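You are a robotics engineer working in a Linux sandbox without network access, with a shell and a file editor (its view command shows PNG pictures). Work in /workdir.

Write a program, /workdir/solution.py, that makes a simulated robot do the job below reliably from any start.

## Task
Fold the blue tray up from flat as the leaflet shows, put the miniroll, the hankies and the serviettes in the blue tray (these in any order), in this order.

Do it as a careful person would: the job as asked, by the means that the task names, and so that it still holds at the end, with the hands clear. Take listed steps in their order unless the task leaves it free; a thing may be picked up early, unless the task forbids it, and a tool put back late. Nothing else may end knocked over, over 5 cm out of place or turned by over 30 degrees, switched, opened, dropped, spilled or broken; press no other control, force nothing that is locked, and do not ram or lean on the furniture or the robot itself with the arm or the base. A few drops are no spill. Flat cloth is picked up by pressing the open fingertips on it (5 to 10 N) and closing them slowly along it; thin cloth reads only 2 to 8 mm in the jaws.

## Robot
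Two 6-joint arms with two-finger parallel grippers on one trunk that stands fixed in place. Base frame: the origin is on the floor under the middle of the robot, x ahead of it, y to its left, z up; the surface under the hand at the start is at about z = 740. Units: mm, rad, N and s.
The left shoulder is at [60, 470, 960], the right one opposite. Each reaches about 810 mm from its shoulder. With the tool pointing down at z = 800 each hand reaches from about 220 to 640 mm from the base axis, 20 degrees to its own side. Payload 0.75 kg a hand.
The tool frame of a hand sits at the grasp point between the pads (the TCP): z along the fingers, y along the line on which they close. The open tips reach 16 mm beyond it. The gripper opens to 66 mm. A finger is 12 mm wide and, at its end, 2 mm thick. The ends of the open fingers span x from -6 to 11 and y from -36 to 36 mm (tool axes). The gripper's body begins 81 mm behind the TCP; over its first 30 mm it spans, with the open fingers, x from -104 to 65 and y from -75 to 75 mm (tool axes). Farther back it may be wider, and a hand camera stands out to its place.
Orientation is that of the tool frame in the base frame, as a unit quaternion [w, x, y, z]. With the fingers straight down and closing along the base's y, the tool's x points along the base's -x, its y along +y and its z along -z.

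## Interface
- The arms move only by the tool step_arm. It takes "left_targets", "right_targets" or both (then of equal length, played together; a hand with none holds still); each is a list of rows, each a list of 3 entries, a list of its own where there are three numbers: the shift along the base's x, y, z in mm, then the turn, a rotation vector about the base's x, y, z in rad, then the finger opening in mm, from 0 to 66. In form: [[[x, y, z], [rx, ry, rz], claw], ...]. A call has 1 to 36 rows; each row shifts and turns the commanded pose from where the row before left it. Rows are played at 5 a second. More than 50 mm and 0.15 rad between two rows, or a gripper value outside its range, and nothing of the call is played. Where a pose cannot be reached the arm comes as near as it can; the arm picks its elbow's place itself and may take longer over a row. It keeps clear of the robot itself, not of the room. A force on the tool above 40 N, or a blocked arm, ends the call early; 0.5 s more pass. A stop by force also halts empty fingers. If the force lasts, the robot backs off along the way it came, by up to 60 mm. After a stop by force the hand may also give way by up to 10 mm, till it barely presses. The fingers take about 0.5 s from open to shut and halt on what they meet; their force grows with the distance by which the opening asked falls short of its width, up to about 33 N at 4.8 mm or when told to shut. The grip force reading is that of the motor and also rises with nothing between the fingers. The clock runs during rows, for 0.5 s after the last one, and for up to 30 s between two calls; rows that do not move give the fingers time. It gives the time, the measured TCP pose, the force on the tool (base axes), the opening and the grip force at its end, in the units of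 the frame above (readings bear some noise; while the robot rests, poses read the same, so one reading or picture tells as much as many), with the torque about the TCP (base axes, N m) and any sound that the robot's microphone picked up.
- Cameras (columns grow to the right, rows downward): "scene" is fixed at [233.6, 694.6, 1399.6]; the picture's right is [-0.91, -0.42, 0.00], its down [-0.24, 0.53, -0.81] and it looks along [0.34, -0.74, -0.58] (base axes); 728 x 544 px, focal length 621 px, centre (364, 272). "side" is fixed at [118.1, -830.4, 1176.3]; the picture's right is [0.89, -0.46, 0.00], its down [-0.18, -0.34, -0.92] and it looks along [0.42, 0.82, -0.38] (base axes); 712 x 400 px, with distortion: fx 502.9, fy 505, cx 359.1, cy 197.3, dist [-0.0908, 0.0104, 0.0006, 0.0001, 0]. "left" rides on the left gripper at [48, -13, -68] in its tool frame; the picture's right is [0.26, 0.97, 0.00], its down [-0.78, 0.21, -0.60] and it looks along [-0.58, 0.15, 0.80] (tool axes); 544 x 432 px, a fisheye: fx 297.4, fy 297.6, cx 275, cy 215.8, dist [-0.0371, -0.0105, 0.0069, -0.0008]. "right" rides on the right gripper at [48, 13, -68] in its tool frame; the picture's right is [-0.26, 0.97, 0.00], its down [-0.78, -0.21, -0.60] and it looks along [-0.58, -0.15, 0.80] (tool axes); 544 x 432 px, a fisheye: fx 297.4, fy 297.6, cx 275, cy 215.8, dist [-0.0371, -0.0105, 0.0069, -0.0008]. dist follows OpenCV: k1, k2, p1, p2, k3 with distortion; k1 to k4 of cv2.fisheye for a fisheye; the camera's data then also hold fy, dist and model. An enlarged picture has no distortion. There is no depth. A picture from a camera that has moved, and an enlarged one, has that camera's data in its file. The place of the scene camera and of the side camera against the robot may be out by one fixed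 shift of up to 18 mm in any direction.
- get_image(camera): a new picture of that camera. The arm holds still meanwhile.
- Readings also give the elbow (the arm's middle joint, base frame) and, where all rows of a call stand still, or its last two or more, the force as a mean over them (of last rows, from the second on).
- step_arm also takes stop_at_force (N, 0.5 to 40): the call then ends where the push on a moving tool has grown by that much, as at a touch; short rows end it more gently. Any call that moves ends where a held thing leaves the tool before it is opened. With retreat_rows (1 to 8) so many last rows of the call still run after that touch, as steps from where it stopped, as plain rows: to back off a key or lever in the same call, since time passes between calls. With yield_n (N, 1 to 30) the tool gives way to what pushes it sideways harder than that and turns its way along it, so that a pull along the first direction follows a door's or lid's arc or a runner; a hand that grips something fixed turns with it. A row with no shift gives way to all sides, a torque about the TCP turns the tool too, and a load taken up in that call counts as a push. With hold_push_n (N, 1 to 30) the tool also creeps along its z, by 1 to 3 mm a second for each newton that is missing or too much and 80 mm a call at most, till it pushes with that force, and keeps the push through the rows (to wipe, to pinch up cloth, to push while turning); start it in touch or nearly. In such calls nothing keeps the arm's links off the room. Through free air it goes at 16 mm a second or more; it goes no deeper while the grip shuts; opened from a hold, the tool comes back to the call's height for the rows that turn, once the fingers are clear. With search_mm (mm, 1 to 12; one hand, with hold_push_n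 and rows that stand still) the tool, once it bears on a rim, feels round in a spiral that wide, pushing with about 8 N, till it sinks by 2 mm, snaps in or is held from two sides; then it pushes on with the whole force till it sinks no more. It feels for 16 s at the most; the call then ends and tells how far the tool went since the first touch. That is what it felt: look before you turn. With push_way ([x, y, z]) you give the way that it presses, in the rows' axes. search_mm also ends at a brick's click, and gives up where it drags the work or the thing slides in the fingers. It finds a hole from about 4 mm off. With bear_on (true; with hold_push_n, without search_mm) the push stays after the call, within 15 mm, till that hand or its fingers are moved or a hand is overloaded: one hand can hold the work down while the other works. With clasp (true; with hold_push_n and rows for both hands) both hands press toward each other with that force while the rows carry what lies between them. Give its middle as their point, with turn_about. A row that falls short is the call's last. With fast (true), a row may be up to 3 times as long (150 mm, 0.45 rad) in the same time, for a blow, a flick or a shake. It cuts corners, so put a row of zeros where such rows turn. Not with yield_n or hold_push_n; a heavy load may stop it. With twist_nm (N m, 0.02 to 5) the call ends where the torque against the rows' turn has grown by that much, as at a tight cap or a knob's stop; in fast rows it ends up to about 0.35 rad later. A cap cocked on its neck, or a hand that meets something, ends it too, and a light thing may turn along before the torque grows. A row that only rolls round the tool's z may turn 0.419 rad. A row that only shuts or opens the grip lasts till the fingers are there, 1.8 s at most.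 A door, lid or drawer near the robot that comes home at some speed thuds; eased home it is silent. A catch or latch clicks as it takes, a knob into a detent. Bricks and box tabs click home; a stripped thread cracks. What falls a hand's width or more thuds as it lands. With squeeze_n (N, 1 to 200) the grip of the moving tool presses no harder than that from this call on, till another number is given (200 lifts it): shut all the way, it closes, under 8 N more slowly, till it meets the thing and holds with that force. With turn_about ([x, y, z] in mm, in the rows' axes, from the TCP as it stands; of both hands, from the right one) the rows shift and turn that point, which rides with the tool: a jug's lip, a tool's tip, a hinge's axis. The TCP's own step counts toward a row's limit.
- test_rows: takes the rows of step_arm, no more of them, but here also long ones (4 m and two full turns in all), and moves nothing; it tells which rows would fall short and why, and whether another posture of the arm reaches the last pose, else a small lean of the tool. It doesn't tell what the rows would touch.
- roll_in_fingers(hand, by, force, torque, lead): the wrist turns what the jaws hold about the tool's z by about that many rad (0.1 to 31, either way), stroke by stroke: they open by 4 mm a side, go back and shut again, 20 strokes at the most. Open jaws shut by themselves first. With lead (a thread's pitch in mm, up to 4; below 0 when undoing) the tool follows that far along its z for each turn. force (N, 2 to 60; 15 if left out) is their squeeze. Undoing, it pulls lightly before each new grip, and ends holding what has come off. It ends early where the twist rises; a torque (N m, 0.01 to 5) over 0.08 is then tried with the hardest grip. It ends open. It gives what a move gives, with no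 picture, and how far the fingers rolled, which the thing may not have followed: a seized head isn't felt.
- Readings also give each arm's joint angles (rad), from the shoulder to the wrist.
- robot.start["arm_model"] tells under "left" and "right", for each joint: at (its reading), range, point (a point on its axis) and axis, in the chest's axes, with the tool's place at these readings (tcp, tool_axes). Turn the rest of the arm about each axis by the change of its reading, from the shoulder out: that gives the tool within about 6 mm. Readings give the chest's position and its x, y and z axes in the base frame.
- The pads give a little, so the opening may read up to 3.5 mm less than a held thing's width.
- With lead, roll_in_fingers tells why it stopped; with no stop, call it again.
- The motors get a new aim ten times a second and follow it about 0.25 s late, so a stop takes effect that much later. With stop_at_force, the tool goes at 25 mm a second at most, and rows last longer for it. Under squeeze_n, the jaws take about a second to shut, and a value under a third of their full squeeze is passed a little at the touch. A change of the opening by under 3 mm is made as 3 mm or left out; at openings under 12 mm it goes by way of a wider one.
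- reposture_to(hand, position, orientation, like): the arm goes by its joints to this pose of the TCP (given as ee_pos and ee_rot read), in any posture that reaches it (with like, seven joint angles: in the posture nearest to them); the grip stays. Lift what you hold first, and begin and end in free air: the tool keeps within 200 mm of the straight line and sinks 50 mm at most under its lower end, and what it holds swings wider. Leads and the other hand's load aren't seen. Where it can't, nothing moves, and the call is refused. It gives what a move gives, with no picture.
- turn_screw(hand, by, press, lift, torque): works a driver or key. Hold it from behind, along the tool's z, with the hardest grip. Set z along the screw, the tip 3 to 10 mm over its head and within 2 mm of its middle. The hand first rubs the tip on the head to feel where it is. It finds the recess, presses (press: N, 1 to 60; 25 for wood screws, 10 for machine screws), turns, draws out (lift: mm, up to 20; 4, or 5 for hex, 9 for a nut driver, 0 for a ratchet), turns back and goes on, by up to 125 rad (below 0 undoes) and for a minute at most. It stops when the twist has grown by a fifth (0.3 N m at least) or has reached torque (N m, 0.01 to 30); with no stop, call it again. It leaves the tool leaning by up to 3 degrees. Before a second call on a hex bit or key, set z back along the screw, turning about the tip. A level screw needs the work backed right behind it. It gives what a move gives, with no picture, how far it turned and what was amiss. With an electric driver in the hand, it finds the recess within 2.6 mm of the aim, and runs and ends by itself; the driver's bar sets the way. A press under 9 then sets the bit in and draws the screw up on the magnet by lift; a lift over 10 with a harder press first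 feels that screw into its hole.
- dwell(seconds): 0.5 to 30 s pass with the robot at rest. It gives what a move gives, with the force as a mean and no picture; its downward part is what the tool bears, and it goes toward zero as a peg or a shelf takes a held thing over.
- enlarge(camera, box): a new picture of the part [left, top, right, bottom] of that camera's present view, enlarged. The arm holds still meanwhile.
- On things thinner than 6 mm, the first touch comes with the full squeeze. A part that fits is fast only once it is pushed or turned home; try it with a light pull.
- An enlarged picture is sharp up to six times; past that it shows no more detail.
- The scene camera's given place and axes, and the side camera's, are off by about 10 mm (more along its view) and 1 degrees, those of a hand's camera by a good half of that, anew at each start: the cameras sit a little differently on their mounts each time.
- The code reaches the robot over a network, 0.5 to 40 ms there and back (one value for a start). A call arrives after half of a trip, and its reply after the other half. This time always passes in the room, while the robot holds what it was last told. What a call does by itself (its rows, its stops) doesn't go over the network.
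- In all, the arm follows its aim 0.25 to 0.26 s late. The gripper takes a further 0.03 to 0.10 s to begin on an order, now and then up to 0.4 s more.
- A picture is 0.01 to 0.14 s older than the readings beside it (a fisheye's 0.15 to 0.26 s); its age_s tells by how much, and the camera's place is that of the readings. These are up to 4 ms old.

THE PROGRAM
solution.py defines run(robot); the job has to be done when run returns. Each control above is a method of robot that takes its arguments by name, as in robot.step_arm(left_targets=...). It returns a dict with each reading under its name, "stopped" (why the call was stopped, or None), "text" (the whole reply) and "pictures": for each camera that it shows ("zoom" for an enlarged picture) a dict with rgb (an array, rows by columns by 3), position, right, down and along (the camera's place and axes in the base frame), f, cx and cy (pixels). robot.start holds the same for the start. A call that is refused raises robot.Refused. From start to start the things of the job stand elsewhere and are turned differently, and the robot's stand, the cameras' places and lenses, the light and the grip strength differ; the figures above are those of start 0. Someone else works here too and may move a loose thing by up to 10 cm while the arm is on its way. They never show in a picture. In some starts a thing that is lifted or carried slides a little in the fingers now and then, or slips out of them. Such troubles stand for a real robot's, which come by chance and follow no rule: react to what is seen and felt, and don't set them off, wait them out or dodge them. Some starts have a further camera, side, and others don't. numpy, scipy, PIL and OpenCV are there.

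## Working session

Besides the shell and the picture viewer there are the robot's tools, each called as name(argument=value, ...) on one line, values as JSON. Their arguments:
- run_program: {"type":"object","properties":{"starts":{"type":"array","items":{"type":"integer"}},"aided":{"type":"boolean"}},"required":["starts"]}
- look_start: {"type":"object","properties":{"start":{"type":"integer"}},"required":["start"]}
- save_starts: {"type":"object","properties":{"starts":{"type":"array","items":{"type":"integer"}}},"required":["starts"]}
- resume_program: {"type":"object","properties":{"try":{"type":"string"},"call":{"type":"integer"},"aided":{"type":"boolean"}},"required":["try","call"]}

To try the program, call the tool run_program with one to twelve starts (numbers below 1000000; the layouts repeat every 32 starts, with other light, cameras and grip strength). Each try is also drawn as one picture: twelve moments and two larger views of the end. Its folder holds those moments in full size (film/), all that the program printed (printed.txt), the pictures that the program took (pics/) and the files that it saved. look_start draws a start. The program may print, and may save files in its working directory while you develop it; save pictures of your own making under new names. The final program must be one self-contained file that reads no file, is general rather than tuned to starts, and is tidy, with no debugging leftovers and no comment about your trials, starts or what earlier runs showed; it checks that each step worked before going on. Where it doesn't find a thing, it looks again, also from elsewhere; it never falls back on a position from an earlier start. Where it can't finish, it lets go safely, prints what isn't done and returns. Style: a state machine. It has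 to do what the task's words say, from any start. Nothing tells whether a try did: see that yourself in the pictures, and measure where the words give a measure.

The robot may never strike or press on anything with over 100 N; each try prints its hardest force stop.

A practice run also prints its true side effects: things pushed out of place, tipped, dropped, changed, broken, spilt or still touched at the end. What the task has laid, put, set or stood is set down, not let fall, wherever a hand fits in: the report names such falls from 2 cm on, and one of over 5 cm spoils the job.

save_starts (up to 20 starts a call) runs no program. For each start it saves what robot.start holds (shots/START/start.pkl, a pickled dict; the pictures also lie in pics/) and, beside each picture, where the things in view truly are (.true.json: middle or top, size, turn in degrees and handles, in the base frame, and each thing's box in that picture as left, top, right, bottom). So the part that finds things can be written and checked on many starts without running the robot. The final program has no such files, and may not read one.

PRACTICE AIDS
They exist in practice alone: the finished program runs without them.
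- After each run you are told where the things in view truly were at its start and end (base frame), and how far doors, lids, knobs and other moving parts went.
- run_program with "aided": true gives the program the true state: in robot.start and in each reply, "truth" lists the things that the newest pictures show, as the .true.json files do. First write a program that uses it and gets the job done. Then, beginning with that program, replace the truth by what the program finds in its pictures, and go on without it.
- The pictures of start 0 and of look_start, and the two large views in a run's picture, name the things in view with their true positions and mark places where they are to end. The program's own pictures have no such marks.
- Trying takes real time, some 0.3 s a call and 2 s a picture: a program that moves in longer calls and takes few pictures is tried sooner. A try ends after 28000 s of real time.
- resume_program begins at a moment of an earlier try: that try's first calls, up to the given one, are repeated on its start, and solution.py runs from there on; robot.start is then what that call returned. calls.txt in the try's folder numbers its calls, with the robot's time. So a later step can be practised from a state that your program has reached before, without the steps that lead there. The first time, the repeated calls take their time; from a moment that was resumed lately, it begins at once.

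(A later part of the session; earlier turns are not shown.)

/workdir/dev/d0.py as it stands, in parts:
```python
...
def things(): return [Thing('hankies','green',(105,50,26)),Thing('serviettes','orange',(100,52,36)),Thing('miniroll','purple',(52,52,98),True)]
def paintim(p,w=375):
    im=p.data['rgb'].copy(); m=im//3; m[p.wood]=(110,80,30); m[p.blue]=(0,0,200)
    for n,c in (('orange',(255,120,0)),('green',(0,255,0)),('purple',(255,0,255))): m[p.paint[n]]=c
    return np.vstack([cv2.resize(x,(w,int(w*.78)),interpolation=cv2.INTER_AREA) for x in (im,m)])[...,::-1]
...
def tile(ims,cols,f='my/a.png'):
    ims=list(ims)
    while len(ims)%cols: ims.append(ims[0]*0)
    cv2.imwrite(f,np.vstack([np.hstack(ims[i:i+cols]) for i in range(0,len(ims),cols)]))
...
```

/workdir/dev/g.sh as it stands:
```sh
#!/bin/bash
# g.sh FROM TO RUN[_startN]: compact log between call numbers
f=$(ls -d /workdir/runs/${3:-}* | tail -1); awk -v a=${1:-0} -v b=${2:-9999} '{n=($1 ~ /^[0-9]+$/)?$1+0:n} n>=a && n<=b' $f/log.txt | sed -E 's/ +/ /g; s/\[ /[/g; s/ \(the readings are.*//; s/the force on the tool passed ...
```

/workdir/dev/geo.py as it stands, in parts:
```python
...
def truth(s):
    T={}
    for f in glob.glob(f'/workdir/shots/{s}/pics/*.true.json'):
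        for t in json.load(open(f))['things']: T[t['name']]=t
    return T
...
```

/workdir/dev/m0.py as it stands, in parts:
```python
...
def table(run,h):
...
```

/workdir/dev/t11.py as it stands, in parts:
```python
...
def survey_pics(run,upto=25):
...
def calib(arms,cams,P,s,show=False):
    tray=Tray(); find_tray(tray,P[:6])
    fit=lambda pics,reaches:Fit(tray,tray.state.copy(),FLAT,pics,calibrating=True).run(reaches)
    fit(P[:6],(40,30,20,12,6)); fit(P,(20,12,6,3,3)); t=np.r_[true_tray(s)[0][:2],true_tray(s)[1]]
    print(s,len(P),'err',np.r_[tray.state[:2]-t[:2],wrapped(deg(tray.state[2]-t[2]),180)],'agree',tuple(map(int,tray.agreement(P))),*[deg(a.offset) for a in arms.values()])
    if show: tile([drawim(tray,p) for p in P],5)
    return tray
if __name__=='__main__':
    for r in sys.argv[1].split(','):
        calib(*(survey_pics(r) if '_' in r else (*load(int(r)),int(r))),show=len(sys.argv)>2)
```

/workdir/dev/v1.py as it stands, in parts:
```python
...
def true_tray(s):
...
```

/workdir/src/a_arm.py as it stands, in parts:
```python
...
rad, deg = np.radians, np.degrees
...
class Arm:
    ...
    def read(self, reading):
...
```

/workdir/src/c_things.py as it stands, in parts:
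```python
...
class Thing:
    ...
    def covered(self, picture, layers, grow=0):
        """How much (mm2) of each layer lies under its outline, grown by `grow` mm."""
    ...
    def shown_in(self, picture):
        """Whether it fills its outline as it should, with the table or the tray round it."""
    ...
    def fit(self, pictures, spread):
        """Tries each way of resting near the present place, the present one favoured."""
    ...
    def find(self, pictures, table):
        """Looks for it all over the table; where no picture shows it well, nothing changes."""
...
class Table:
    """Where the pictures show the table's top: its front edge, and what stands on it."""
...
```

run_program(starts=[83,33], aided=true)

```text
start 83: the program ran to its end; ended at 56 s after 66 calls; force stops 0; side effects: none; picture: runs/056_start83/film.png
truly, at the start (base frame, mm): blue tray middle [412.0, 28.0, 741.0], turned -45.0 degrees; miniroll middle [384.0, 271.0, 789.0], turned 129.0 degrees; blue tray inside top [415.0, 30.0, 743.0], turned -45.0 degrees; hankies middle [470.0, -383.0, 753.0], turned -94.0 degrees; serviettes middle [377.0, -310.0, 758.0], turned -103.0 degrees; blue tray right front ear middle [440.0, -136.0, 741.0], turned to 0.0 degrees (shut 90.0, open 0.0); blue tray front wall middle [343.0, -42.0, 741.0], turned to 0.0 degrees (shut 90.0, open 0.0); blue tray left outer wall middle [312.0, 126.0, 741.0], turned to 0.0 degrees (shut 90.0, open 0.0); blue tray left wall top middle [287.0, 150.0, 741.0], turned to 0.0 degrees (shut 90.0, open 0.0); blue tray right outer wall middle [511.0, -71.0, 741.0], turned to 0.0 degrees (shut 90.0, open 0.0); blue tray left front ear middle [248.0, 53.0, 741.0], turned to 0.0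 degrees (shut 90.0, open 0.0); blue tray right wall top middle [536.0, -95.0, 741.0], turned to 0.0 degrees (shut 90.0, open 0.0); blue tray left back ear middle [384.0, 191.0, 741.0], turned to 0.0 degrees (shut 90.0, open 0.0); blue tray left inner wall middle [263.0, 174.0, 741.0], turned to 0.0 degrees (shut 90.0, open 0.0); blue tray right inner wall middle [561.0, -119.0, 741.0], turned to 0.0 degrees (shut 90.0, open 0.0); blue tray back wall middle [481.0, 98.0, 741.0], turned to 0.0 degrees (shut 90.0, open 0.0)
truly, at the end (base frame, mm): blue tray middle [412.0, 28.0, 741.0], turned -45.0 degrees; miniroll middle [384.0, 271.0, 789.0], turned 129.0 degrees; blue tray inside top [415.0, 30.0, 743.0], turned -45.0 degrees; hankies middle [470.0, -383.0, 753.0], turned -94.0 degrees; serviettes middle [377.0, -310.0, 758.0], turned -103.0 degrees; blue tray left back ear middle [384.0, 191.0, 741.0], turned to 0.0 degrees (shut 90.0, open 0.0); blue tray left inner wall middle [263.0, 174.0, 741.0], turned to 0.0 degrees (shut 90.0, open 0.0); blue tray right front ear middle [440.0, -136.0, 741.0], turned to 0.0 degrees (shut 90.0, open 0.0); blue tray left wall top middle [287.0, 150.0, 741.0], turned to 0.0 degrees (shut 90.0, open 0.0); blue tray left outer wall middle [312.0, 126.0, 741.0], turned to 0.0 degrees (shut 90.0, open 0.0); blue tray back wall middle [481.0, 98.0, 741.0], turned to 0.0 degrees (shut 90.0, open 0.0); blue tray right inner wall middle [561.0, -119.0, 741.0], turned to 0.0 degrees (shut 90.0, open 0.0)
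truly, parts that move: blue tray right front ear turns from 90 (shut) to 0 (open) degrees: 0 at the start, 0 to 0 on the way, 0 at the end; blue tray front wall turns from 90 (shut) to 0 (open) degrees: 0 at the start, 0 to 0 on the way, 0 at the end; blue tray left outer wall turns from 90 (shut) to 0 (open) degrees: 0 at the start, 0 to 0 on the way, 0 at the end; blue tray left wall top turns from 90 (shut) to 0 (open) degrees: 0 at the start, 0 to 0 on the way, 0 at the end; blue tray right outer wall turns from 90 (shut) to 0 (open) degrees: 0 at the start, 0 to 0 on the way, 0 at the end; blue tray left front ear turns from 90 (shut) to 0 (open) degrees: 0 at the start, 0 to 0 on the way, 0 at the end; blue tray right wall top turns from 90 (shut) to 0 (open) degrees: 0 at the start, 0 to 0 on the way, 0 at the end; blue tray left back ear turns from 90 (shut) to 0 (open) degrees: 0 at the start, 0 to 0 on the way, 0 at the end
Stopped: too many attempts at finding the serviettes. Not done: folding the tray, packing the hankies, packing the serviettes, packing the miniroll.
t 56.1 calls 66 pics 47 {'finding the serviettes': 11}

start 33: the program ran to its end; ended at 552 s after 375 calls; force stops 0; side effects: none; picture: runs/056_start33/film.png
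truly, at the start (base frame, mm): blue tray middle [444.0, 24.0, 741.0], turned -86.0 degrees; miniroll middle [469.0, 327.0, 789.0], turned -112.0 degrees; blue tray inside top [448.0, 25.0, 743.0], turned -86.0 degrees; hankies middle [399.0, -348.0, 753.0], turned 52.0 degrees; serviettes middle [631.0, -295.0, 758.0], turned -101.0 degrees; blue tray right front ear middle [358.0, -117.0, 741.0], turned to 0.0 degrees (shut 90.0, open 0.0); blue tray right inner wall middle [460.0, -184.0, 741.0], turned to 0.0 degrees (shut 90.0, open 0.0); blue tray right wall top middle [457.0, -150.0, 741.0], turned to 0.0 degrees (shut 90.0, open 0.0); blue tray right outer wall middle [454.0, -115.0, 741.0], turned to 0.0 degrees (shut 90.0, open 0.0); blue tray left front ear middle [338.0, 152.0, 741.0], turned to 0.0 degrees (shut 90.0, open 0.0); blue tray front wall middle [346.0, 17.0, 741.0], turned to 0.0 degrees (shut 90.0, open 0.0); blue tray right back ear middle [551.0, -103.0, 741.0], turned to 0.0 degrees (shut 90.0, open 0.0); blue tray left outer wall middle [434.0, 164.0, 741.0], turned to 0.0 degrees (shut 90.0, open 0.0); blue tray left wall top middle [431.0, 199.0, 741.0], turned to 0.0 degrees (shut 90.0, open 0.0); blue tray left inner wall middle [429.0, 233.0, 741.0], turned to 0.0 degrees (shut 90.0, open 0.0); blue tray back wall middle [542.0, 32.0, 741.0], turned to 0.0 degrees (shut 90.0, open 0.0)
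truly, at the end (base frame, mm): blue tray middle [384.0, -9.0, 741.0], turned -91.0 degrees; miniroll middle [469.0, 327.0, 789.0], turned -112.0 degrees; blue tray inside top [388.0, -9.0, 743.0], turned -91.0 degrees; hankies middle [399.0, -348.0, 753.0], turned 52.0 degrees; serviettes middle [631.0, -295.0, 758.0], turned -101.0 degrees; blue tray left wall top middle [387.0, 97.0, 805.0], turned to 89.3 degrees (shut 90.0, open 0.0); blue tray right inner wall middle [380.0, -217.0, 750.0], turned to 15.1 degrees (shut 90.0, open 0.0); blue tray left front ear middle [349.0, 97.0, 773.0], turned to 89.6 degrees (shut 90.0, open 0.0); blue tray right front ear middle [345.0, -113.0, 773.0], turned to 90.4 degrees (shut 90.0, open 0.0); blue tray left outer wall middle [387.0, 100.0, 773.0], turned to 89.5 degrees (shut 90.0, open 0.0); blue tray right wall top middle [381.0, -184.0, 742.0], turned to 0.2 degrees (shut 90.0, open 0.0); blue tray left inner wall middle [387.0, 93.0, 774.0], turned to 90.1 degrees (shut 90.0, open 0.0); blue tray right outer wall middle [381.0, -149.0, 742.0], turned to 0.3 degrees (shut 90.0, open 0.0); blue tray left back ear middle [424.0, 96.0, 773.0], turned to 89.6 degrees (shut 90.0, open 0.0); blue tray right back ear middle [420.0, -113.0, 773.0], turned to 91.8 degrees (shut 90.0, open 0.0); blue tray front wall middle [317.0, -7.0, 773.0], turned to 88.4 degrees (shut 90.0, open 0.0)
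truly, parts that move: blue tray right front ear turns from 90 (shut) to 0 (open) degrees: 0 at the start, -36 to 156.7 on the way, 90.4 at the end; blue tray right inner wall turns from 90 (shut) to 0 (open) degrees: 0 at the start, -0.6 to 39.9 on the way, 15.1 at the end; blue tray right wall top turns from 90 (shut) to 0 (open) degrees: 0 at the start, -0.4 to 1.2 on the way, 0.2 at the end; blue tray right outer wall turns from 90 (shut) to 0 (open) degrees: 0 at the start, -0.1 to 0.3 on the way, 0.3 at the end; blue tray left front ear turns from 90 (shut) to 0 (open) degrees: 0 at the start, -36 to 156.3 on the way, 89.6 at the end; blue tray front wall turns from 90 (shut) to 0 (open) degrees: 0 at the start, 0 to 148.9 on the way, 88.4 at the end; blue tray right back ear turns from 90 (shut) to 0 (open) degrees: 0 at the start, -24.3 to 159.3 on the way, 91.8 at the end; blue tray left outer wall turns from 90 (shut) to 0 (open) degrees: 0 at the start, -0.1 to 90.5 on the way, 89.5 at the end
Stopped: development stop. Not done: folding the tray, packing the hankies, packing the serviettes, packing the miniroll.
t 551.8 calls 375 pics 101 {"creasing ('inner', -1)": 2, 'sliding the tray': 2, 'closing end 1': 4}
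```

```bash
cd /workdir; grep -v travel runs/056_start83/log.txt | grep -v ' survey l' | cut -c1-200 | head -12; grep STATE runs/056_start33/log.txt | grep -E 'approach|drag' | cut -c1-80; n=$(grep -m1 "STATE close_end" runs/056_start33/log.txt | cut -d' ' -f1); W=230 dev/g.sh $((n-8)) 400 056_start33 | sed -E 's/ (lfe|lbe|rfe|rbe|riw)=[-0-9/]+//g' | head -150
```

```text
0 t0 w0 STATE survey   
  SEE tray [ 420.8   26.5   45.8] err [ 8.8 -1.5  0.8] | h[10 -1] | s?[-377  310] | m[ 8  0]
  cal left [-0.2  0.4 -0.7  0.5 -1.8 -0.7] [-7.6  8.6  8.7]
  cal right [ 0.6 -0.3  0.2 -1.3 -3.3  1.8] [ 0.3  0.7 -8.8]
  edge 178.4
25 t21 w55 STATE decide   
25 t21 w55 STATE search   
29 t29 w72 STATE decide   
29 t29 w72 STATE search   
33 t32 w81 STATE decide   
33 t32 w81 STATE search   
37 t35 w91 STATE decide   
25 t21 w55 STATE approach ('crease', ('wall', -1), 'left')  
48 t53 w141 STATE approach ('crease', ('inner', 1), 'left')  
66 t80 w216 STATE approach ('crease', ('inner', -1), 'right')  
91 t110 w290 STATE approach ('crease', ('inner', -1), 'right')  
109 t134 w358 STATE approach ('drag', None, None)  
116 t145 w379 STATE drag  [390.0 -10.0  10.0] 
121 t151 w400 STATE approach ('crease', ('wall', 1), 'left')  
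144 t184 w478 STATE approach ('wall', ('wall', 1), 'left')  
163 t219 w562 STATE approach ('wall', ('wall', -1), 'right')  
182 t251 w638 STATE approach ('ear', ('ear', -1, -1), 'right')  
200 t279 w706 STATE approach ('ear', ('ear', 1, -1), 'right')  
212 t303 w770 STATE approach ('ear', ('ear', 1, 1), 'left')  
230 t335 w849 STATE approach ('drag', None, None)  
237 t345 w870 STATE drag  [370.0 -10.0  -5.0] 
242 t350 w886 STATE approach ('ear', ('ear', -1, 1), 'left')  
259 t376 w951 STATE approach ('end', ('inner', 1), 'left')  
286 t423 w1026 STATE approach ('end', ('inner', 1), 'left')  
313 t461 w1081 STATE approach ('end', ('inner', 1), 'left')  
345 t506 w1164 STATE approach ('end', ('inner', 1), 'left')  
 255 t374 fold_ear l[-33.3 105.0 84.3] lag[-1.4 0.0 1.3] r0.3 F[-1 0 -4] q0.2 w24.1 fw=88 bw=86 liw=15
255 t374 w943 STATE check 
 256 t376 rise l[-34.7 105.7 135.5] lag[-2.8 0.7 0.5] r0.3 F[-1 -1 -5] q0.2 w24.1
 SEE tray [378.9 -14.0 -1.2] err [-1.1 -3.0 -0.2] fw=88/88 bw=86/85 low=0/2 liw=15/14 row=0/2 agree [(78, 0), (23, 0), (0, 0)] | h[0 -2] | s[1 -2] | m[0 0]
259 t376 w951 STATE judge 
259 t376 w951 STATE decide 
259 t376 w951 STATE approach ('end', ('inner', 1), 'left') 
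 260 t378 travel l[-0.1 218.5 134.6] lag[-0.1 1.0 -0.4] r0.3 F[8 -5 -1] q0.2 w65.5
 261 t379 descend l[-0.5 217.1 35.9] lag[-0.5 -0.4 1.1] r0.2 F[2 0 3] q0.2 w65.5
 262 t380 descend l[-0.2 217.3 17.8] lag[-0.2 -0.2 -0.1] r0.2 F[2 -2 3] q0.2 w65.5
262 t380 w960 STATE close_end 
 263 t381 close_end l[-1.0 218.1 8.3] lag[-1.0 0.5 -1.5] r0.2 F[1 0 2] q0.2 w65.5 fw=88 bw=86 liw=15
 264 t385 close_end l[0.3 179.0 62.7] lag[0.3 3.8 -1.8] r0.6 F[-1 2 -6] q0.2 w65.9 fw=88 bw=86 low=14 lwt=9 liw=31
 265 t389 close_end l[2.3 42.9 109.8] lag[2.3 2.6 -1.5] r0.5 F[-7 11 0] q0.1 w65.9 fw=88 bw=86 low=90 lwt=12 liw=35
 266 t392 close_end l[0.8 151.2 60.5] lag[0.8 0.8 -0.8] r0.2 F[-5 5 2] q0.2 w65.5 fw=88 bw=86 low=43 liw=17
 267 t395 close_end l[-0.5 68.2 84.1] lag[-0.5 1.0 -3.7] r1.2 F[-9 13 2] q0.1 w65.9 p3 fw=88 bw=86 low=90 lwt=13 liw=30
 268 t397 close_end l[-0.7 58.8 69.5] lag[-0.7 3.2 -5.3] r0.8 F[-6 7 6] q0.1 w65.9 p4 fw=88 bw=86 low=90 lwt=62 liw=34
 269 t399 close_end l[-0.5 60.3 55.9] lag[-0.5 4.7 -1.0] r1.4 F[-6 2 10] q0.3 w65.1 p4 fw=88 bw=86 low=90 lwt=99 liw=36
 270 t401 close_end l[1.4 79.5 120.2] lag[1.4 0.5 0.2] r0.2 F[0 0 -5] q0.2 w65.5 fw=88 bw=86 low=50 lwt=50 liw=18
 271 t403 close_end l[2.7 165.5 98.1] lag[2.7 0.5 -1.0] r0.3 F[1 -1 3] q0.2 w65.5 fw=88 bw=86 low=50 lwt=50 liw=18
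 272 t406 close_end l[2.8 95.1 49.3] lag[2.8 3.7 -2.2] r0.6 F[-6 7 4] q0.2 w65.5 p1 fw=88 bw=86 low=90 lwt=86 liw=26
 273 t408 close_end l[1.9 93.5 32.4] lag[1.9 0.6 0.2] r0.3 F[2 -3 5] q0.2 w44.8 p1 fw=88 bw=86 low=88 lwt=98 liw=38
 274 t410 close_end l[1.0 97.6 11.5] lag[1.0 -0.4 -0.5] r0.4 F[2 -2 4] q0.2 w31.1 p1 fw=88 bw=86 low=89 lwt=98 liw=61
 275 t411 close_end l[0.9 103.5 13.1] lag[0.9 -0.5 1.1] r0.4 F[4 -5 -2] q0.3 w16.3 fw=88 bw=86 low=90 lwt=73 liw=99
 276 t413 close_end l[1.5 107.1 12.9] lag[1.5 3.1 0.9] r0.4 F[-8 11 7] q0.2 w8.5 fw=88 bw=86 low=90 lwt=76 liw=105
 277 t414 close_end l[1.4 107.0 12.8] lag[1.4 3.0 0.8] r0.6 F[-8 11 6] q0.2 w8.9 fw=88 bw=86 low=90 lwt=76 liw=104
 278 t415 close_end l[1.5 107.1 12.5] lag[1.5 3.1 0.5] r0.8 F[-9 11 5] q0.2 w9.2 fw=88 bw=86 low=90 lwt=78 liw=102
 !! heard: click, click
 279 t417 close_end l[3.0 107.2 3.9] lag[3.0 3.2 -4.1] r0.5 F[-1 2 7] q0.2 w9.2 p4 fw=88 bw=88 low=90 lwt=83 liw=98
 280 t418 close_end l[2.9 107.2 3.9] lag[2.9 3.2 -4.1] r0.5 F[-2 5 0] q0.1 w9.2 fw=88 bw=88 low=90 lwt=83 liw=98
 281 t420 close_end l[2.6 107.3 3.9] lag[2.6 3.3 -4.1] r0.5 F[-1 1 0] q0.2 w16.3 fw=88 bw=88 low=90 lwt=83 liw=97
 282 t421 close_end l[3.2 106.6 4.0] lag[3.2 2.6 -4.0] r0.3 F[-1 1 0] q0.2 w36.3 fw=88 bw=88 low=90 lwt=83 liw=97
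282 t421 w1020 STATE check 
 283 t423 rise l[-0.7 104.3 134.3] lag[-0.7 0.3 -0.7] r0.4 F[0 1 -6] q0.2 w36.3
 SEE tray [379.1 -14.0 -1.1] err [-1.9 -4.0 -0.1] fw=88/88 bw=88/87 low=90/89 lwt=83/47 liw=97/41 row=0/2 agree [(67, 0), (5, 0), (0, 0)] | h[0 -2] | s[1 -2] | m[0 0]
286 t423 w1026 STATE judge 
286 t423 w1026 STATE decide 
286 t423 w1026 STATE approach ('end', ('inner', 1), 'left') 
 287 t425 travel l[0.5 101.9 135.3] lag[0.5 -0.3 0.3] r0.5 F[8 -8 0] q0.2 w65.9
 288 t426 descend l[0.5 101.9 112.5] lag[0.5 -0.2 0.5] r0.3 F[1 -1 4] q0.2 w65.9
 289 t426 descend l[-0.4 101.8 94.2] lag[-0.4 -0.3 -0.7] r0.3 F[1 -2 3] q0.2 w65.9
289 t426 w1030 STATE close_end 
 290 t429 close_end l[0.1 85.1 59.4] lag[0.1 2.7 1.0] r0.2 F[1 1 -4] q0.2 w55.9 fw=88 bw=88 low=90 lwt=83 liw=96
 291 t431 close_end l[0.4 96.4 29.7] lag[0.4 3.5 -2.4] r0.8 F[0 0 3] q0.2 w43.7 p1 fw=88 bw=88 low=90 lwt=83 liw=96
 292 t433 close_end l[0.2 100.6 10.2] lag[0.2 2.6 -1.8] r0.8 F[1 -2 4] q0.2 w31.1 p1 fw=88 bw=88 low=90 lwt=83 liw=96
 293 t434 close_end l[1.9 107.2 8.7] lag[1.9 3.2 -3.3] r0.7 F[7 -7 0] q0.3 w8.5 fw=88 bw=88 low=90 lwt=84 liw=96
 294 t436 close_end l[1.9 107.2 8.8] lag[1.9 3.2 -3.2] r0.4 F[6 -6 -3] q0.1 w8.9 fw=88 bw=88 low=90 lwt=84 liw=96
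 295 t437 close_end l[1.8 107.3 8.8] lag[1.8 3.3 -3.2] r0.5 F[6 -7 -4] q0.2 w9.2 fw=88 bw=88 low=90 lwt=84 liw=96
 296 t438 close_end l[0.7 107.3 3.5] lag[0.7 3.3 -4.5] r0.6 F[-2 2 9] q0.2 w9.2 p4 fw=88 bw=88 low=90 lwt=85 liw=96
 297 t439 close_end l[0.9 107.1 2.6] lag[0.9 3.1 -1.4] r0.5 F[1 -1 16] q0.2 w9.2 p4 fw=88 bw=88 low=90 lwt=85 liw=96
 298 t440 close_end l[1.0 107.1 2.6] lag[1.0 3.1 -1.4] r0.5 F[1 -1 10] q0.3 w9.2 fw=88 bw=88 low=90 lwt=85 liw=96
 299 t442 close_end l[1.2 108.2 2.8] lag[1.2 4.2 -1.2] r0.6 F[0 1 0] q0.1 w16.3 fw=88 bw=88 low=90 lwt=85 liw=95
 300 t443 close_end l[-0.1 107.5 22.5] lag[-0.1 3.5 -1.5] r0.7 F[0 0 -5] q0.2 w16.3 fw=88 bw=88 low=90 lwt=85 liw=95
 301 t444 close_end l[-0.0 107.4 22.8] lag[-0.0 3.4 -1.2] r0.6 F[2 0 -2] q0.1 w8.5 fw=88 bw=88 low=90 lwt=85 liw=95
 302 t446 close_end l[-0.0 107.4 22.9] lag[-0.0 3.4 -1.1] r0.6 F[2 -1 -3] q0.2 w8.9 fw=88 bw=88 low=90 lwt=85 liw=95
 303 t447 close_end l[-0.0 107.4 23.0] lag[-0.0 3.4 -1.0] r0.6 F[1 0 -2] q0.2 w9.2 fw=88 bw=88 low=90 lwt=85 liw=95
 304 t448 close_end l[1.0 107.2 16.7] lag[1.0 3.2 -3.3] r0.4 F[0 2 9] q0.2 w9.2 p4 fw=88 bw=88 low=90 lwt=86 liw=94
 305 t450 close_end l[0.8 107.4 2.7] lag[0.8 3.4 -1.3] r0.5 F[-3 2 14] q0.2 w8.9 p4 fw=88 bw=88 low=90 lwt=88 liw=92
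 306 t451 close_end l[0.8 107.4 2.7] lag[0.8 3.4 -1.3] r0.5 F[-4 6 5] q0.3 w9.2 fw=88 bw=88 low=90 lwt=88 liw=92
 307 t453 close_end l[1.3 108.0 2.7] lag[1.3 4.0 -1.3] r0.6 F[-1 1 0] q0.1 w16.3 fw=88 bw=88 low=90 lwt=88 liw=92
 308 t454 close_end l[2.1 108.0 2.6] lag[2.1 4.0 -1.4] r0.5 F[1 0 0] q0.2 w36.3 fw=88 bw=88 low=90 lwt=88 liw=92
 309 t457 rise l[1.0 106.1 134.8] lag[1.0 2.1 -0.2] r0.2 F[0 0 -5] q0.2 w36.3 r[2.3 -39.2 135.1] lag[1.8 3.2 0.1] r0.2 F[-1 0 -5] q0.2 w55.5
 310 t461 travel l[-60.6 215.0 169.7] lag[-0.6 -0.0 -0.3] r0.5 F[6 -4 -1] q0.2 w65.9 r[-59.5 -214.3 169.6] lag[0.5 0.7 -0.4] r0.3 F[5 4 -1] q0.1 w64.8
310 t461 w1077 STATE check 
 SEE tray [380.6 -12.4 -1.2] err [-1.4 -2.4 -0.2] fw=88/88 bw=88/87 low=90/87 lwt=88/52 liw=92/40 row=0/2 agree [(70, 0), (46, 0), (55, 0)] | h[0 -2] | s[1 -2] | m[0 0]
313 t461 w1081 STATE judge 
313 t461 w1081 STATE decide 
313 t461 w1081 STATE approach ('end', ('inner', 1), 'left') 
 314 t466 travel r[1.0 -43.4 135.9] lag[1.0 -1.4 0.9] r0.2 F[-5 -7 0] q0.2 w55.5 l[-0.5 104.3 135.2] lag[-0.5 2.1 0.2] r0.3 F[-6 5 0] q0.2 w65.9
 SEE tray [380.7 -12.0 -1.2] err [-1.3 -2.0 -0.2] fw=88/89 bw=88/87 low=90/87 lwt=88/51 liw=92/39 row=0/2 agree [(87, 0), (33, 0), (45, 0)] | h[0 -2] | s[1 -2] | m[0 0]
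 318 t467 press r[0.8 -42.0 29.8] lag[0.8 -0.0 -1.3] r0.4 F[1 0 2] q0.2 w55.5
 319 t470 press r[0.6 -41.3 2.2] lag[0.6 0.7 2.2] r0.3 F[-3 -3 22] q0.1 w55.5 p8
 320 t471 descend l[1.5 103.1 113.3] lag[1.5 1.0 1.3] r0.1 F[1 -1 2] q0.2 w65.9
 321 t472 descend l[1.3 100.7 94.3] lag[1.3 -1.5 -0.7] r0.3 F[2 -1 3] q0.2 w65.9
321 t472 w1096 STATE close_end 
 322 t474 close_end l[-0.2 83.5 59.4] lag[-0.2 1.1 1.0] r0.3 F[4 -4 -2] q0.2 w56.2 fw=88 bw=88 low=90 lwt=87 liw=92
 323 t476 close_end l[-0.2 95.6 28.6] lag[-0.2 2.8 -3.5] r0.5 F[1 -2 3] q0.2 w44.0 p1 fw=88 bw=88 low=90 lwt=87 liw=92
 324 t478 close_end l[-0.8 98.9 8.6] lag[-0.8 0.9 -3.4] r0.4 F[1 -1 4] q0.2 w31.1 p1 fw=88 bw=88 low=90 lwt=87 liw=92
 325 t479 close_end l[0.4 105.9 7.3] lag[0.4 1.9 -4.7] r0.5 F[10 -10 -10] q0.3 w8.5 fw=88 bw=88 low=90 lwt=88 liw=92
 326 t480 close_end l[0.3 105.9 7.3] lag[0.3 1.9 -4.7] r0.5 F[9 -10 -11] q0.1 w8.9 fw=88 bw=88 low=90 lwt=88 liw=92
 327 t482 close_end l[0.2 106.0 7.3] lag[0.2 2.0 -4.7] r0.5 F[9 -10 -9] q0.2 w9.2 fw=88 bw=88 low=90 lwt=88 liw=92
 328 t483 close_end l[-0.2 105.9 3.6] lag[-0.2 1.9 -4.4] r0.4 F[-2 2 9] q0.1 w9.2 p4 fw=88 bw=88 low=90 lwt=88 liw=92
 329 t484 close_end l[0.0 106.0 2.6] lag[0.0 2.0 -1.4] r0.3 F[-1 1 16] q0.3 w8.9 p4 fw=88 bw=88 low=90 lwt=88 liw=92
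 330 t485 close_end l[-0.1 106.1 2.7] lag[-0.1 2.1 -1.3] r0.3 F[-6 8 6] q0.3 w9.2 fw=88 bw=88 low=90 lwt=88 liw=92
 331 t487 close_end l[0.2 106.6 2.8] lag[0.2 2.6 -1.2] r0.5 F[0 1 0] q0.1 w16.3 fw=88 bw=88 low=90 lwt=87 liw=92
 332 t488 close_end l[-1.3 104.4 23.4] lag[-1.3 0.4 -0.6] r0.2 F[3 -4 -5] q0.2 w16.3 fw=88 bw=88 low=90 lwt=87 liw=92
 333 t489 close_end l[-1.1 105.8 23.0] lag[-1.1 1.8 -1.0] r0.3 F[6 -7 0] q0.3 w8.5 fw=88 bw=88 low=90 lwt=88 liw=92
 334 t490 close_end l[-1.1 105.9 23.1] lag[-1.1 1.9 -0.9] r0.2 F[6 -5 -2] q0.2 w8.9 fw=88 bw=88 low=90 lwt=88 liw=92
 335 t492 close_end l[-1.1 106.0 23.1] lag[-1.1 2.0 -0.9] r0.2 F[6 -5 -2] q0.2 w9.2 fw=88 bw=88 low=90 lwt=88 liw=92
 336 t493 close_end l[-0.9 106.0 15.7] lag[-0.9 2.0 -4.3] r0.3 F[-2 3 9] q0.2 w9.2 p4 fw=88 bw=88 low=90 lwt=89 liw=92
 337 t495 close_end l[-0.6 105.9 2.6] lag[-0.6 1.9 -1.4] r0.4 F[-1 2 13] q0.2 w8.9 p4 fw=88 bw=88 low=90 lwt=90 liw=91
 338 t496 close_end l[-0.5 105.9 2.7] lag[-0.5 1.9 -1.3] r0.5 F[1 0 8] q0.1 w8.9 fw=88 bw=88 low=90 lwt=90 liw=91
 339 t498 close_end l[-0.4 106.5 2.7] lag[-0.4 2.5 -1.3] r0.5 F[0 2 1] q0.1 w16.3 fw=88 bw=88 low=90 lwt=89 liw=91
 340 t499 close_end l[0.5 105.8 2.8] lag[0.5 1.8 -1.2] r0.2 F[3 -3 -1] q0.2 w35.9 fw=88 bw=88 low=90 lwt=89 liw=91
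 341 t502 rise l[-0.5 104.7 135.6] lag[-0.5 0.7 0.6] r0.2 F[0 -1 -5] q0.2 w35.9 r[0.9 -41.4 134.7] lag[-0.2 0.1 -0.3] r0.3 F[0 0 -5] q0.2 w55.5
 342 t506 travel l[-61.5 213.4 167.0] lag[-1.5 -1.6 -3.0] r0.2 F[6 -3 -1] q0.2 w65.9 r[-60.5 -214.8 170.5] lag[-0.5 0.2 0.5] r0.1 F[6 5 -2] q0.2 w64.8
342 t506 w1160 STATE check 
 SEE tray [381.8 -11.9 -1.2] err [-1.2 -2.9 -0.2] fw=88/89 bw=88/87 low=90/87 lwt=89/52 liw=91/40 row=0/2 agree [(67, 0), (42, 0), (52, 0)] | h[0 -2] | s[1 -2] | m[0 0]
345 t506 w1164 STATE judge 
345 t506 w1164 STATE decide 
345 t506 w1164 STATE approach ('end', ('inner', 1), 'left') 
 346 t511 travel r[1.0 -42.2 135.8] lag[1.0 -0.2 0.8] r0.2 F[-7 -6 -1] q0.2 w55.5 l[-2.3 102.5 134.3] lag[-2.3 0.3 -0.7] r0.4 F[-6 5 0] q0.2 w65.9
 SEE tray [381.9 -12.2 -1.2] err [-1.1 -3.2 -0.2] fw=88/89 bw=88/87 low=90/87 lwt=89/51 liw=91/40 row=0/2 agree [(83, 0), (31, 0), (46, 0)] | h[0 -2] | s[1 -2] | m[0 0]
 350 t512 press r[0.2 -42.0 29.6] lag[0.2 -0.0 -1.5] r0.3 F[1 1 2] q0.2 w55.5
 351 t514 press r[-0.5 -41.6 2.4] lag[-0.5 0.4 2.3] r0.2 F[-4 -2 19] q0.3 w55.5 p8
 352 t515 descend l[0.9 102.1 112.5] lag[0.9 -0.1 0.5] r0.2 F[1 -1 3] q0.2 w65.9
 353 t516 descend l[0.7 102.6 95.2] lag[0.7 0.5 0.2] r0.3 F[1 -1 3] q0.2 w65.9
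353 t516 w1175 STATE close_end 
 354 t519 close_end l[0.9 83.7 59.8] lag[0.9 1.3 1.4] r0.1 F[6 -7 -3] q0.2 w55.9 fw=88 bw=88 low=90 lwt=88 liw=91
 355 t521 close_end l[0.3 95.4 31.1] lag[0.3 2.5 -1.1] r0.4 F[1 -1 3] q0.2 w44.4 p1 fw=88 bw=88 low=90 lwt=88 liw=91
 356 t523 close_end l[-0.7 100.2 9.6] lag[-0.7 2.2 -2.4] r0.6 F[0 1 4] q0.2 w33.7 p1 fw=88 bw=88 low=90 lwt=88 liw=91
 357 t524 close_end l[0.8 106.0 9.2] lag[0.8 2.0 -2.8] r0.3 F[9 -9 -1] q0.4 w8.5 fw=88 bw=88 low=90 lwt=89 liw=91
 358 t525 close_end l[0.9 106.0 9.2] lag[0.9 2.0 -2.8] r0.2 F[9 -9 -2] q0.3 w8.9 fw=88 bw=88 low=90 lwt=89 liw=91
 359 t526 close_end l[0.3 106.4 9.0] lag[0.3 2.4 -3.0] r0.3 F[4 -4 -3] q0.3 w9.2 fw=88 bw=88 low=90 lwt=89 liw=91
 360 t528 close_end l[-0.6 106.0 4.7] lag[-0.6 2.0 -3.3] r0.3 F[-1 1 8] q0.2 w9.2 p4 fw=88 bw=88 low=90 lwt=89 liw=91
 361 t529 close_end l[-0.6 106.2 3.1] lag[-0.6 2.2 -0.9] r0.6 F[-4 4 12] q0.1 w8.9 p4 fw=88 bw=88 low=90 lwt=89 liw=91
 362 t530 close_end l[-0.5 106.1 2.8] lag[-0.5 2.1 -1.2] r0.5 F[0 1 8] q0.2 w8.9 fw=88 bw=88 low=90 lwt=89 liw=91
 363 t532 close_end l[-0.6 107.0 2.9] lag[-0.6 3.0 -1.1] r0.8 F[-3 4 1] q0.1 w16.3 fw=88 bw=88 low=90 lwt=88 liw=91
 364 t533 close_end l[-0.8 106.8 23.3] lag[-0.8 2.8 -0.7] r0.6 F[1 -1 -4] q0.2 w16.3 fw=88 bw=88 low=90 lwt=88 liw=91
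 365 t534 close_end l[-1.0 106.4 23.6] lag[-1.0 2.4 -0.4] r0.6 F[2 -1 -2] q0.1 w8.5 fw=88 bw=88 low=90 lwt=88 liw=92
 366 t536 close_end l[-1.0 106.4 23.7] lag[-1.0 2.4 -0.3] r0.6 F[3 -1 -2] q0.1 w8.9 fw=88 bw=88 low=90 lwt=88 liw=92
 367 t537 close_end l[-0.9 106.5 23.8] lag[-0.9 2.5 -0.2] r0.6 F[1 -2 -3] q0.1 w9.2 fw=88 bw=88 low=90 lwt=88 liw=92
 368 t538 close_end l[0.1 106.7 18.9] lag[0.1 2.7 -1.1] r0.4 F[-2 2 8] q0.2 w9.2 p4 fw=88 bw=88 low=90 lwt=89 liw=92
 369 t540 close_end l[0.7 106.7 3.5] lag[0.7 2.7 -0.5] r0.6 F[1 1 11] q0.2 w9.2 p4 fw=88 bw=88 low=90 lwt=90 liw=90
 370 t541 close_end l[0.5 106.5 2.5] lag[0.5 2.5 -1.5] r0.6 F[3 -3 7] q0.2 w9.2 fw=88 bw=88 low=90 lwt=90 liw=90
 371 t543 close_end l[0.9 107.7 2.7] lag[0.9 3.7 -1.3] r0.7 F[-3 2 1] q0.1 w16.3 fw=88 bw=88 low=90 lwt=89 liw=90
 372 t544 close_end l[1.2 107.1 2.8] lag[1.2 3.1 -1.2] r0.6 F[-3 3 0] q0.2 w36.3 fw=88 bw=88 low=90 lwt=89 liw=90
 373 t547 rise l[2.1 105.4 134.3] lag[2.1 1.4 -0.7] r0.4 F[2 -1 -4] q0.2 w36.3 r[-2.0 -40.7 137.0] lag[-2.2 1.2 2.0] r0.3 F[1 1 -5] q0.2 w55.5
 374 t551 travel l[-59.1 215.6 170.3] lag[0.9 0.6 0.3] r0.3 F[6 -4 -1] q0.2 w65.9 r[-60.1 -215.0 170.0] lag[-0.1 0.0 -0.0] r0.3 F[5 3 -2] q0.2 w64.8
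374 t551 w1216 STATE check 
 375 t552 open_hands l[-59.1 215.7 170.1] lag[0.9 0.7 0.1] r0.3 F[7 -4 -1] q0.2 w65.9 r[-60.4 -215.1 170.1] lag[-0.4 -0.1 0.1] r0.3 F[6 3 -3] q0.2 w64.8
```

```bash
cd /workdir; cat > dev/t14.py <<'E'
exec(open('dev/t11.py').read().split("if __name__=='__main__':\n    for r")[0])
a,c,P,s=survey_pics(sys.argv[1]); tray=calib(a,c,P,s); table=Table(P,tray); print(table.edge); T=truth(s); th=things()
for t in th:
    ok=t.find(P[:6],table); print(t.name,ok,t.state[:2]-T[t.name]['centre'][:2],t.size)
    if not ok:
        t.state=np.r_[np.array(T[t.name]['centre'][:2])+tray.state[:2]-true_tray(s)[0][:2],rad(T[t.name]['yaw'])]; t.fit(P[:6],20)
        for p in P[:6]:
            layers=(p.paint[t.colour],p.label,p.wood,p.blue,np.ones(p.shape,bool)); i=t.covered(p,layers); print(i.round(),(t.covered(p,layers,10)-i).round(),t.shown_in(p))
tile([paintim(p,310) for p in P[:6]],6)
E
python3 dev/t14.py 056_start83
```

```text
19 20 err [ 9.0 -0.8  0.3] agree (990, 0) [-0.2  0.4 -0.7  0.5 -1.8 -0.7] [ 0.6 -0.3  0.2 -1.3 -3.3  1.8]
178.4
hankies True [10.8 -1.6] (105, 50, 26)
serviettes False [-377.0  311.0] (100, 52, 36)
[ 2384.0  3445.0   320.0     0.0  7044.0] [   28.0     0.0  4906.0     0.0  5005.0] True
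[ 2769.0  1859.0   360.0     0.0  5553.0] [   10.0     0.0  3315.0     0.0  3466.0] True
[ 2172.0  3519.0   346.0     0.0  6940.0] [   31.0     0.0  4774.0     0.0  4883.0] True
[ 1767.0  2445.0   179.0     0.0  7044.0] [   19.0     3.0  3528.0     0.0  5005.0] True
[ 0.0  0.0  0.0  0.0  0.0] [ 0.0  0.0  0.0  0.0  0.0] False
[ 2003.0  3709.0   493.0     0.0  7135.0] [    4.0     0.0  5025.0     0.0  5068.0] True
miniroll True [ 6.7  0.3] (52, 52, 98)
```

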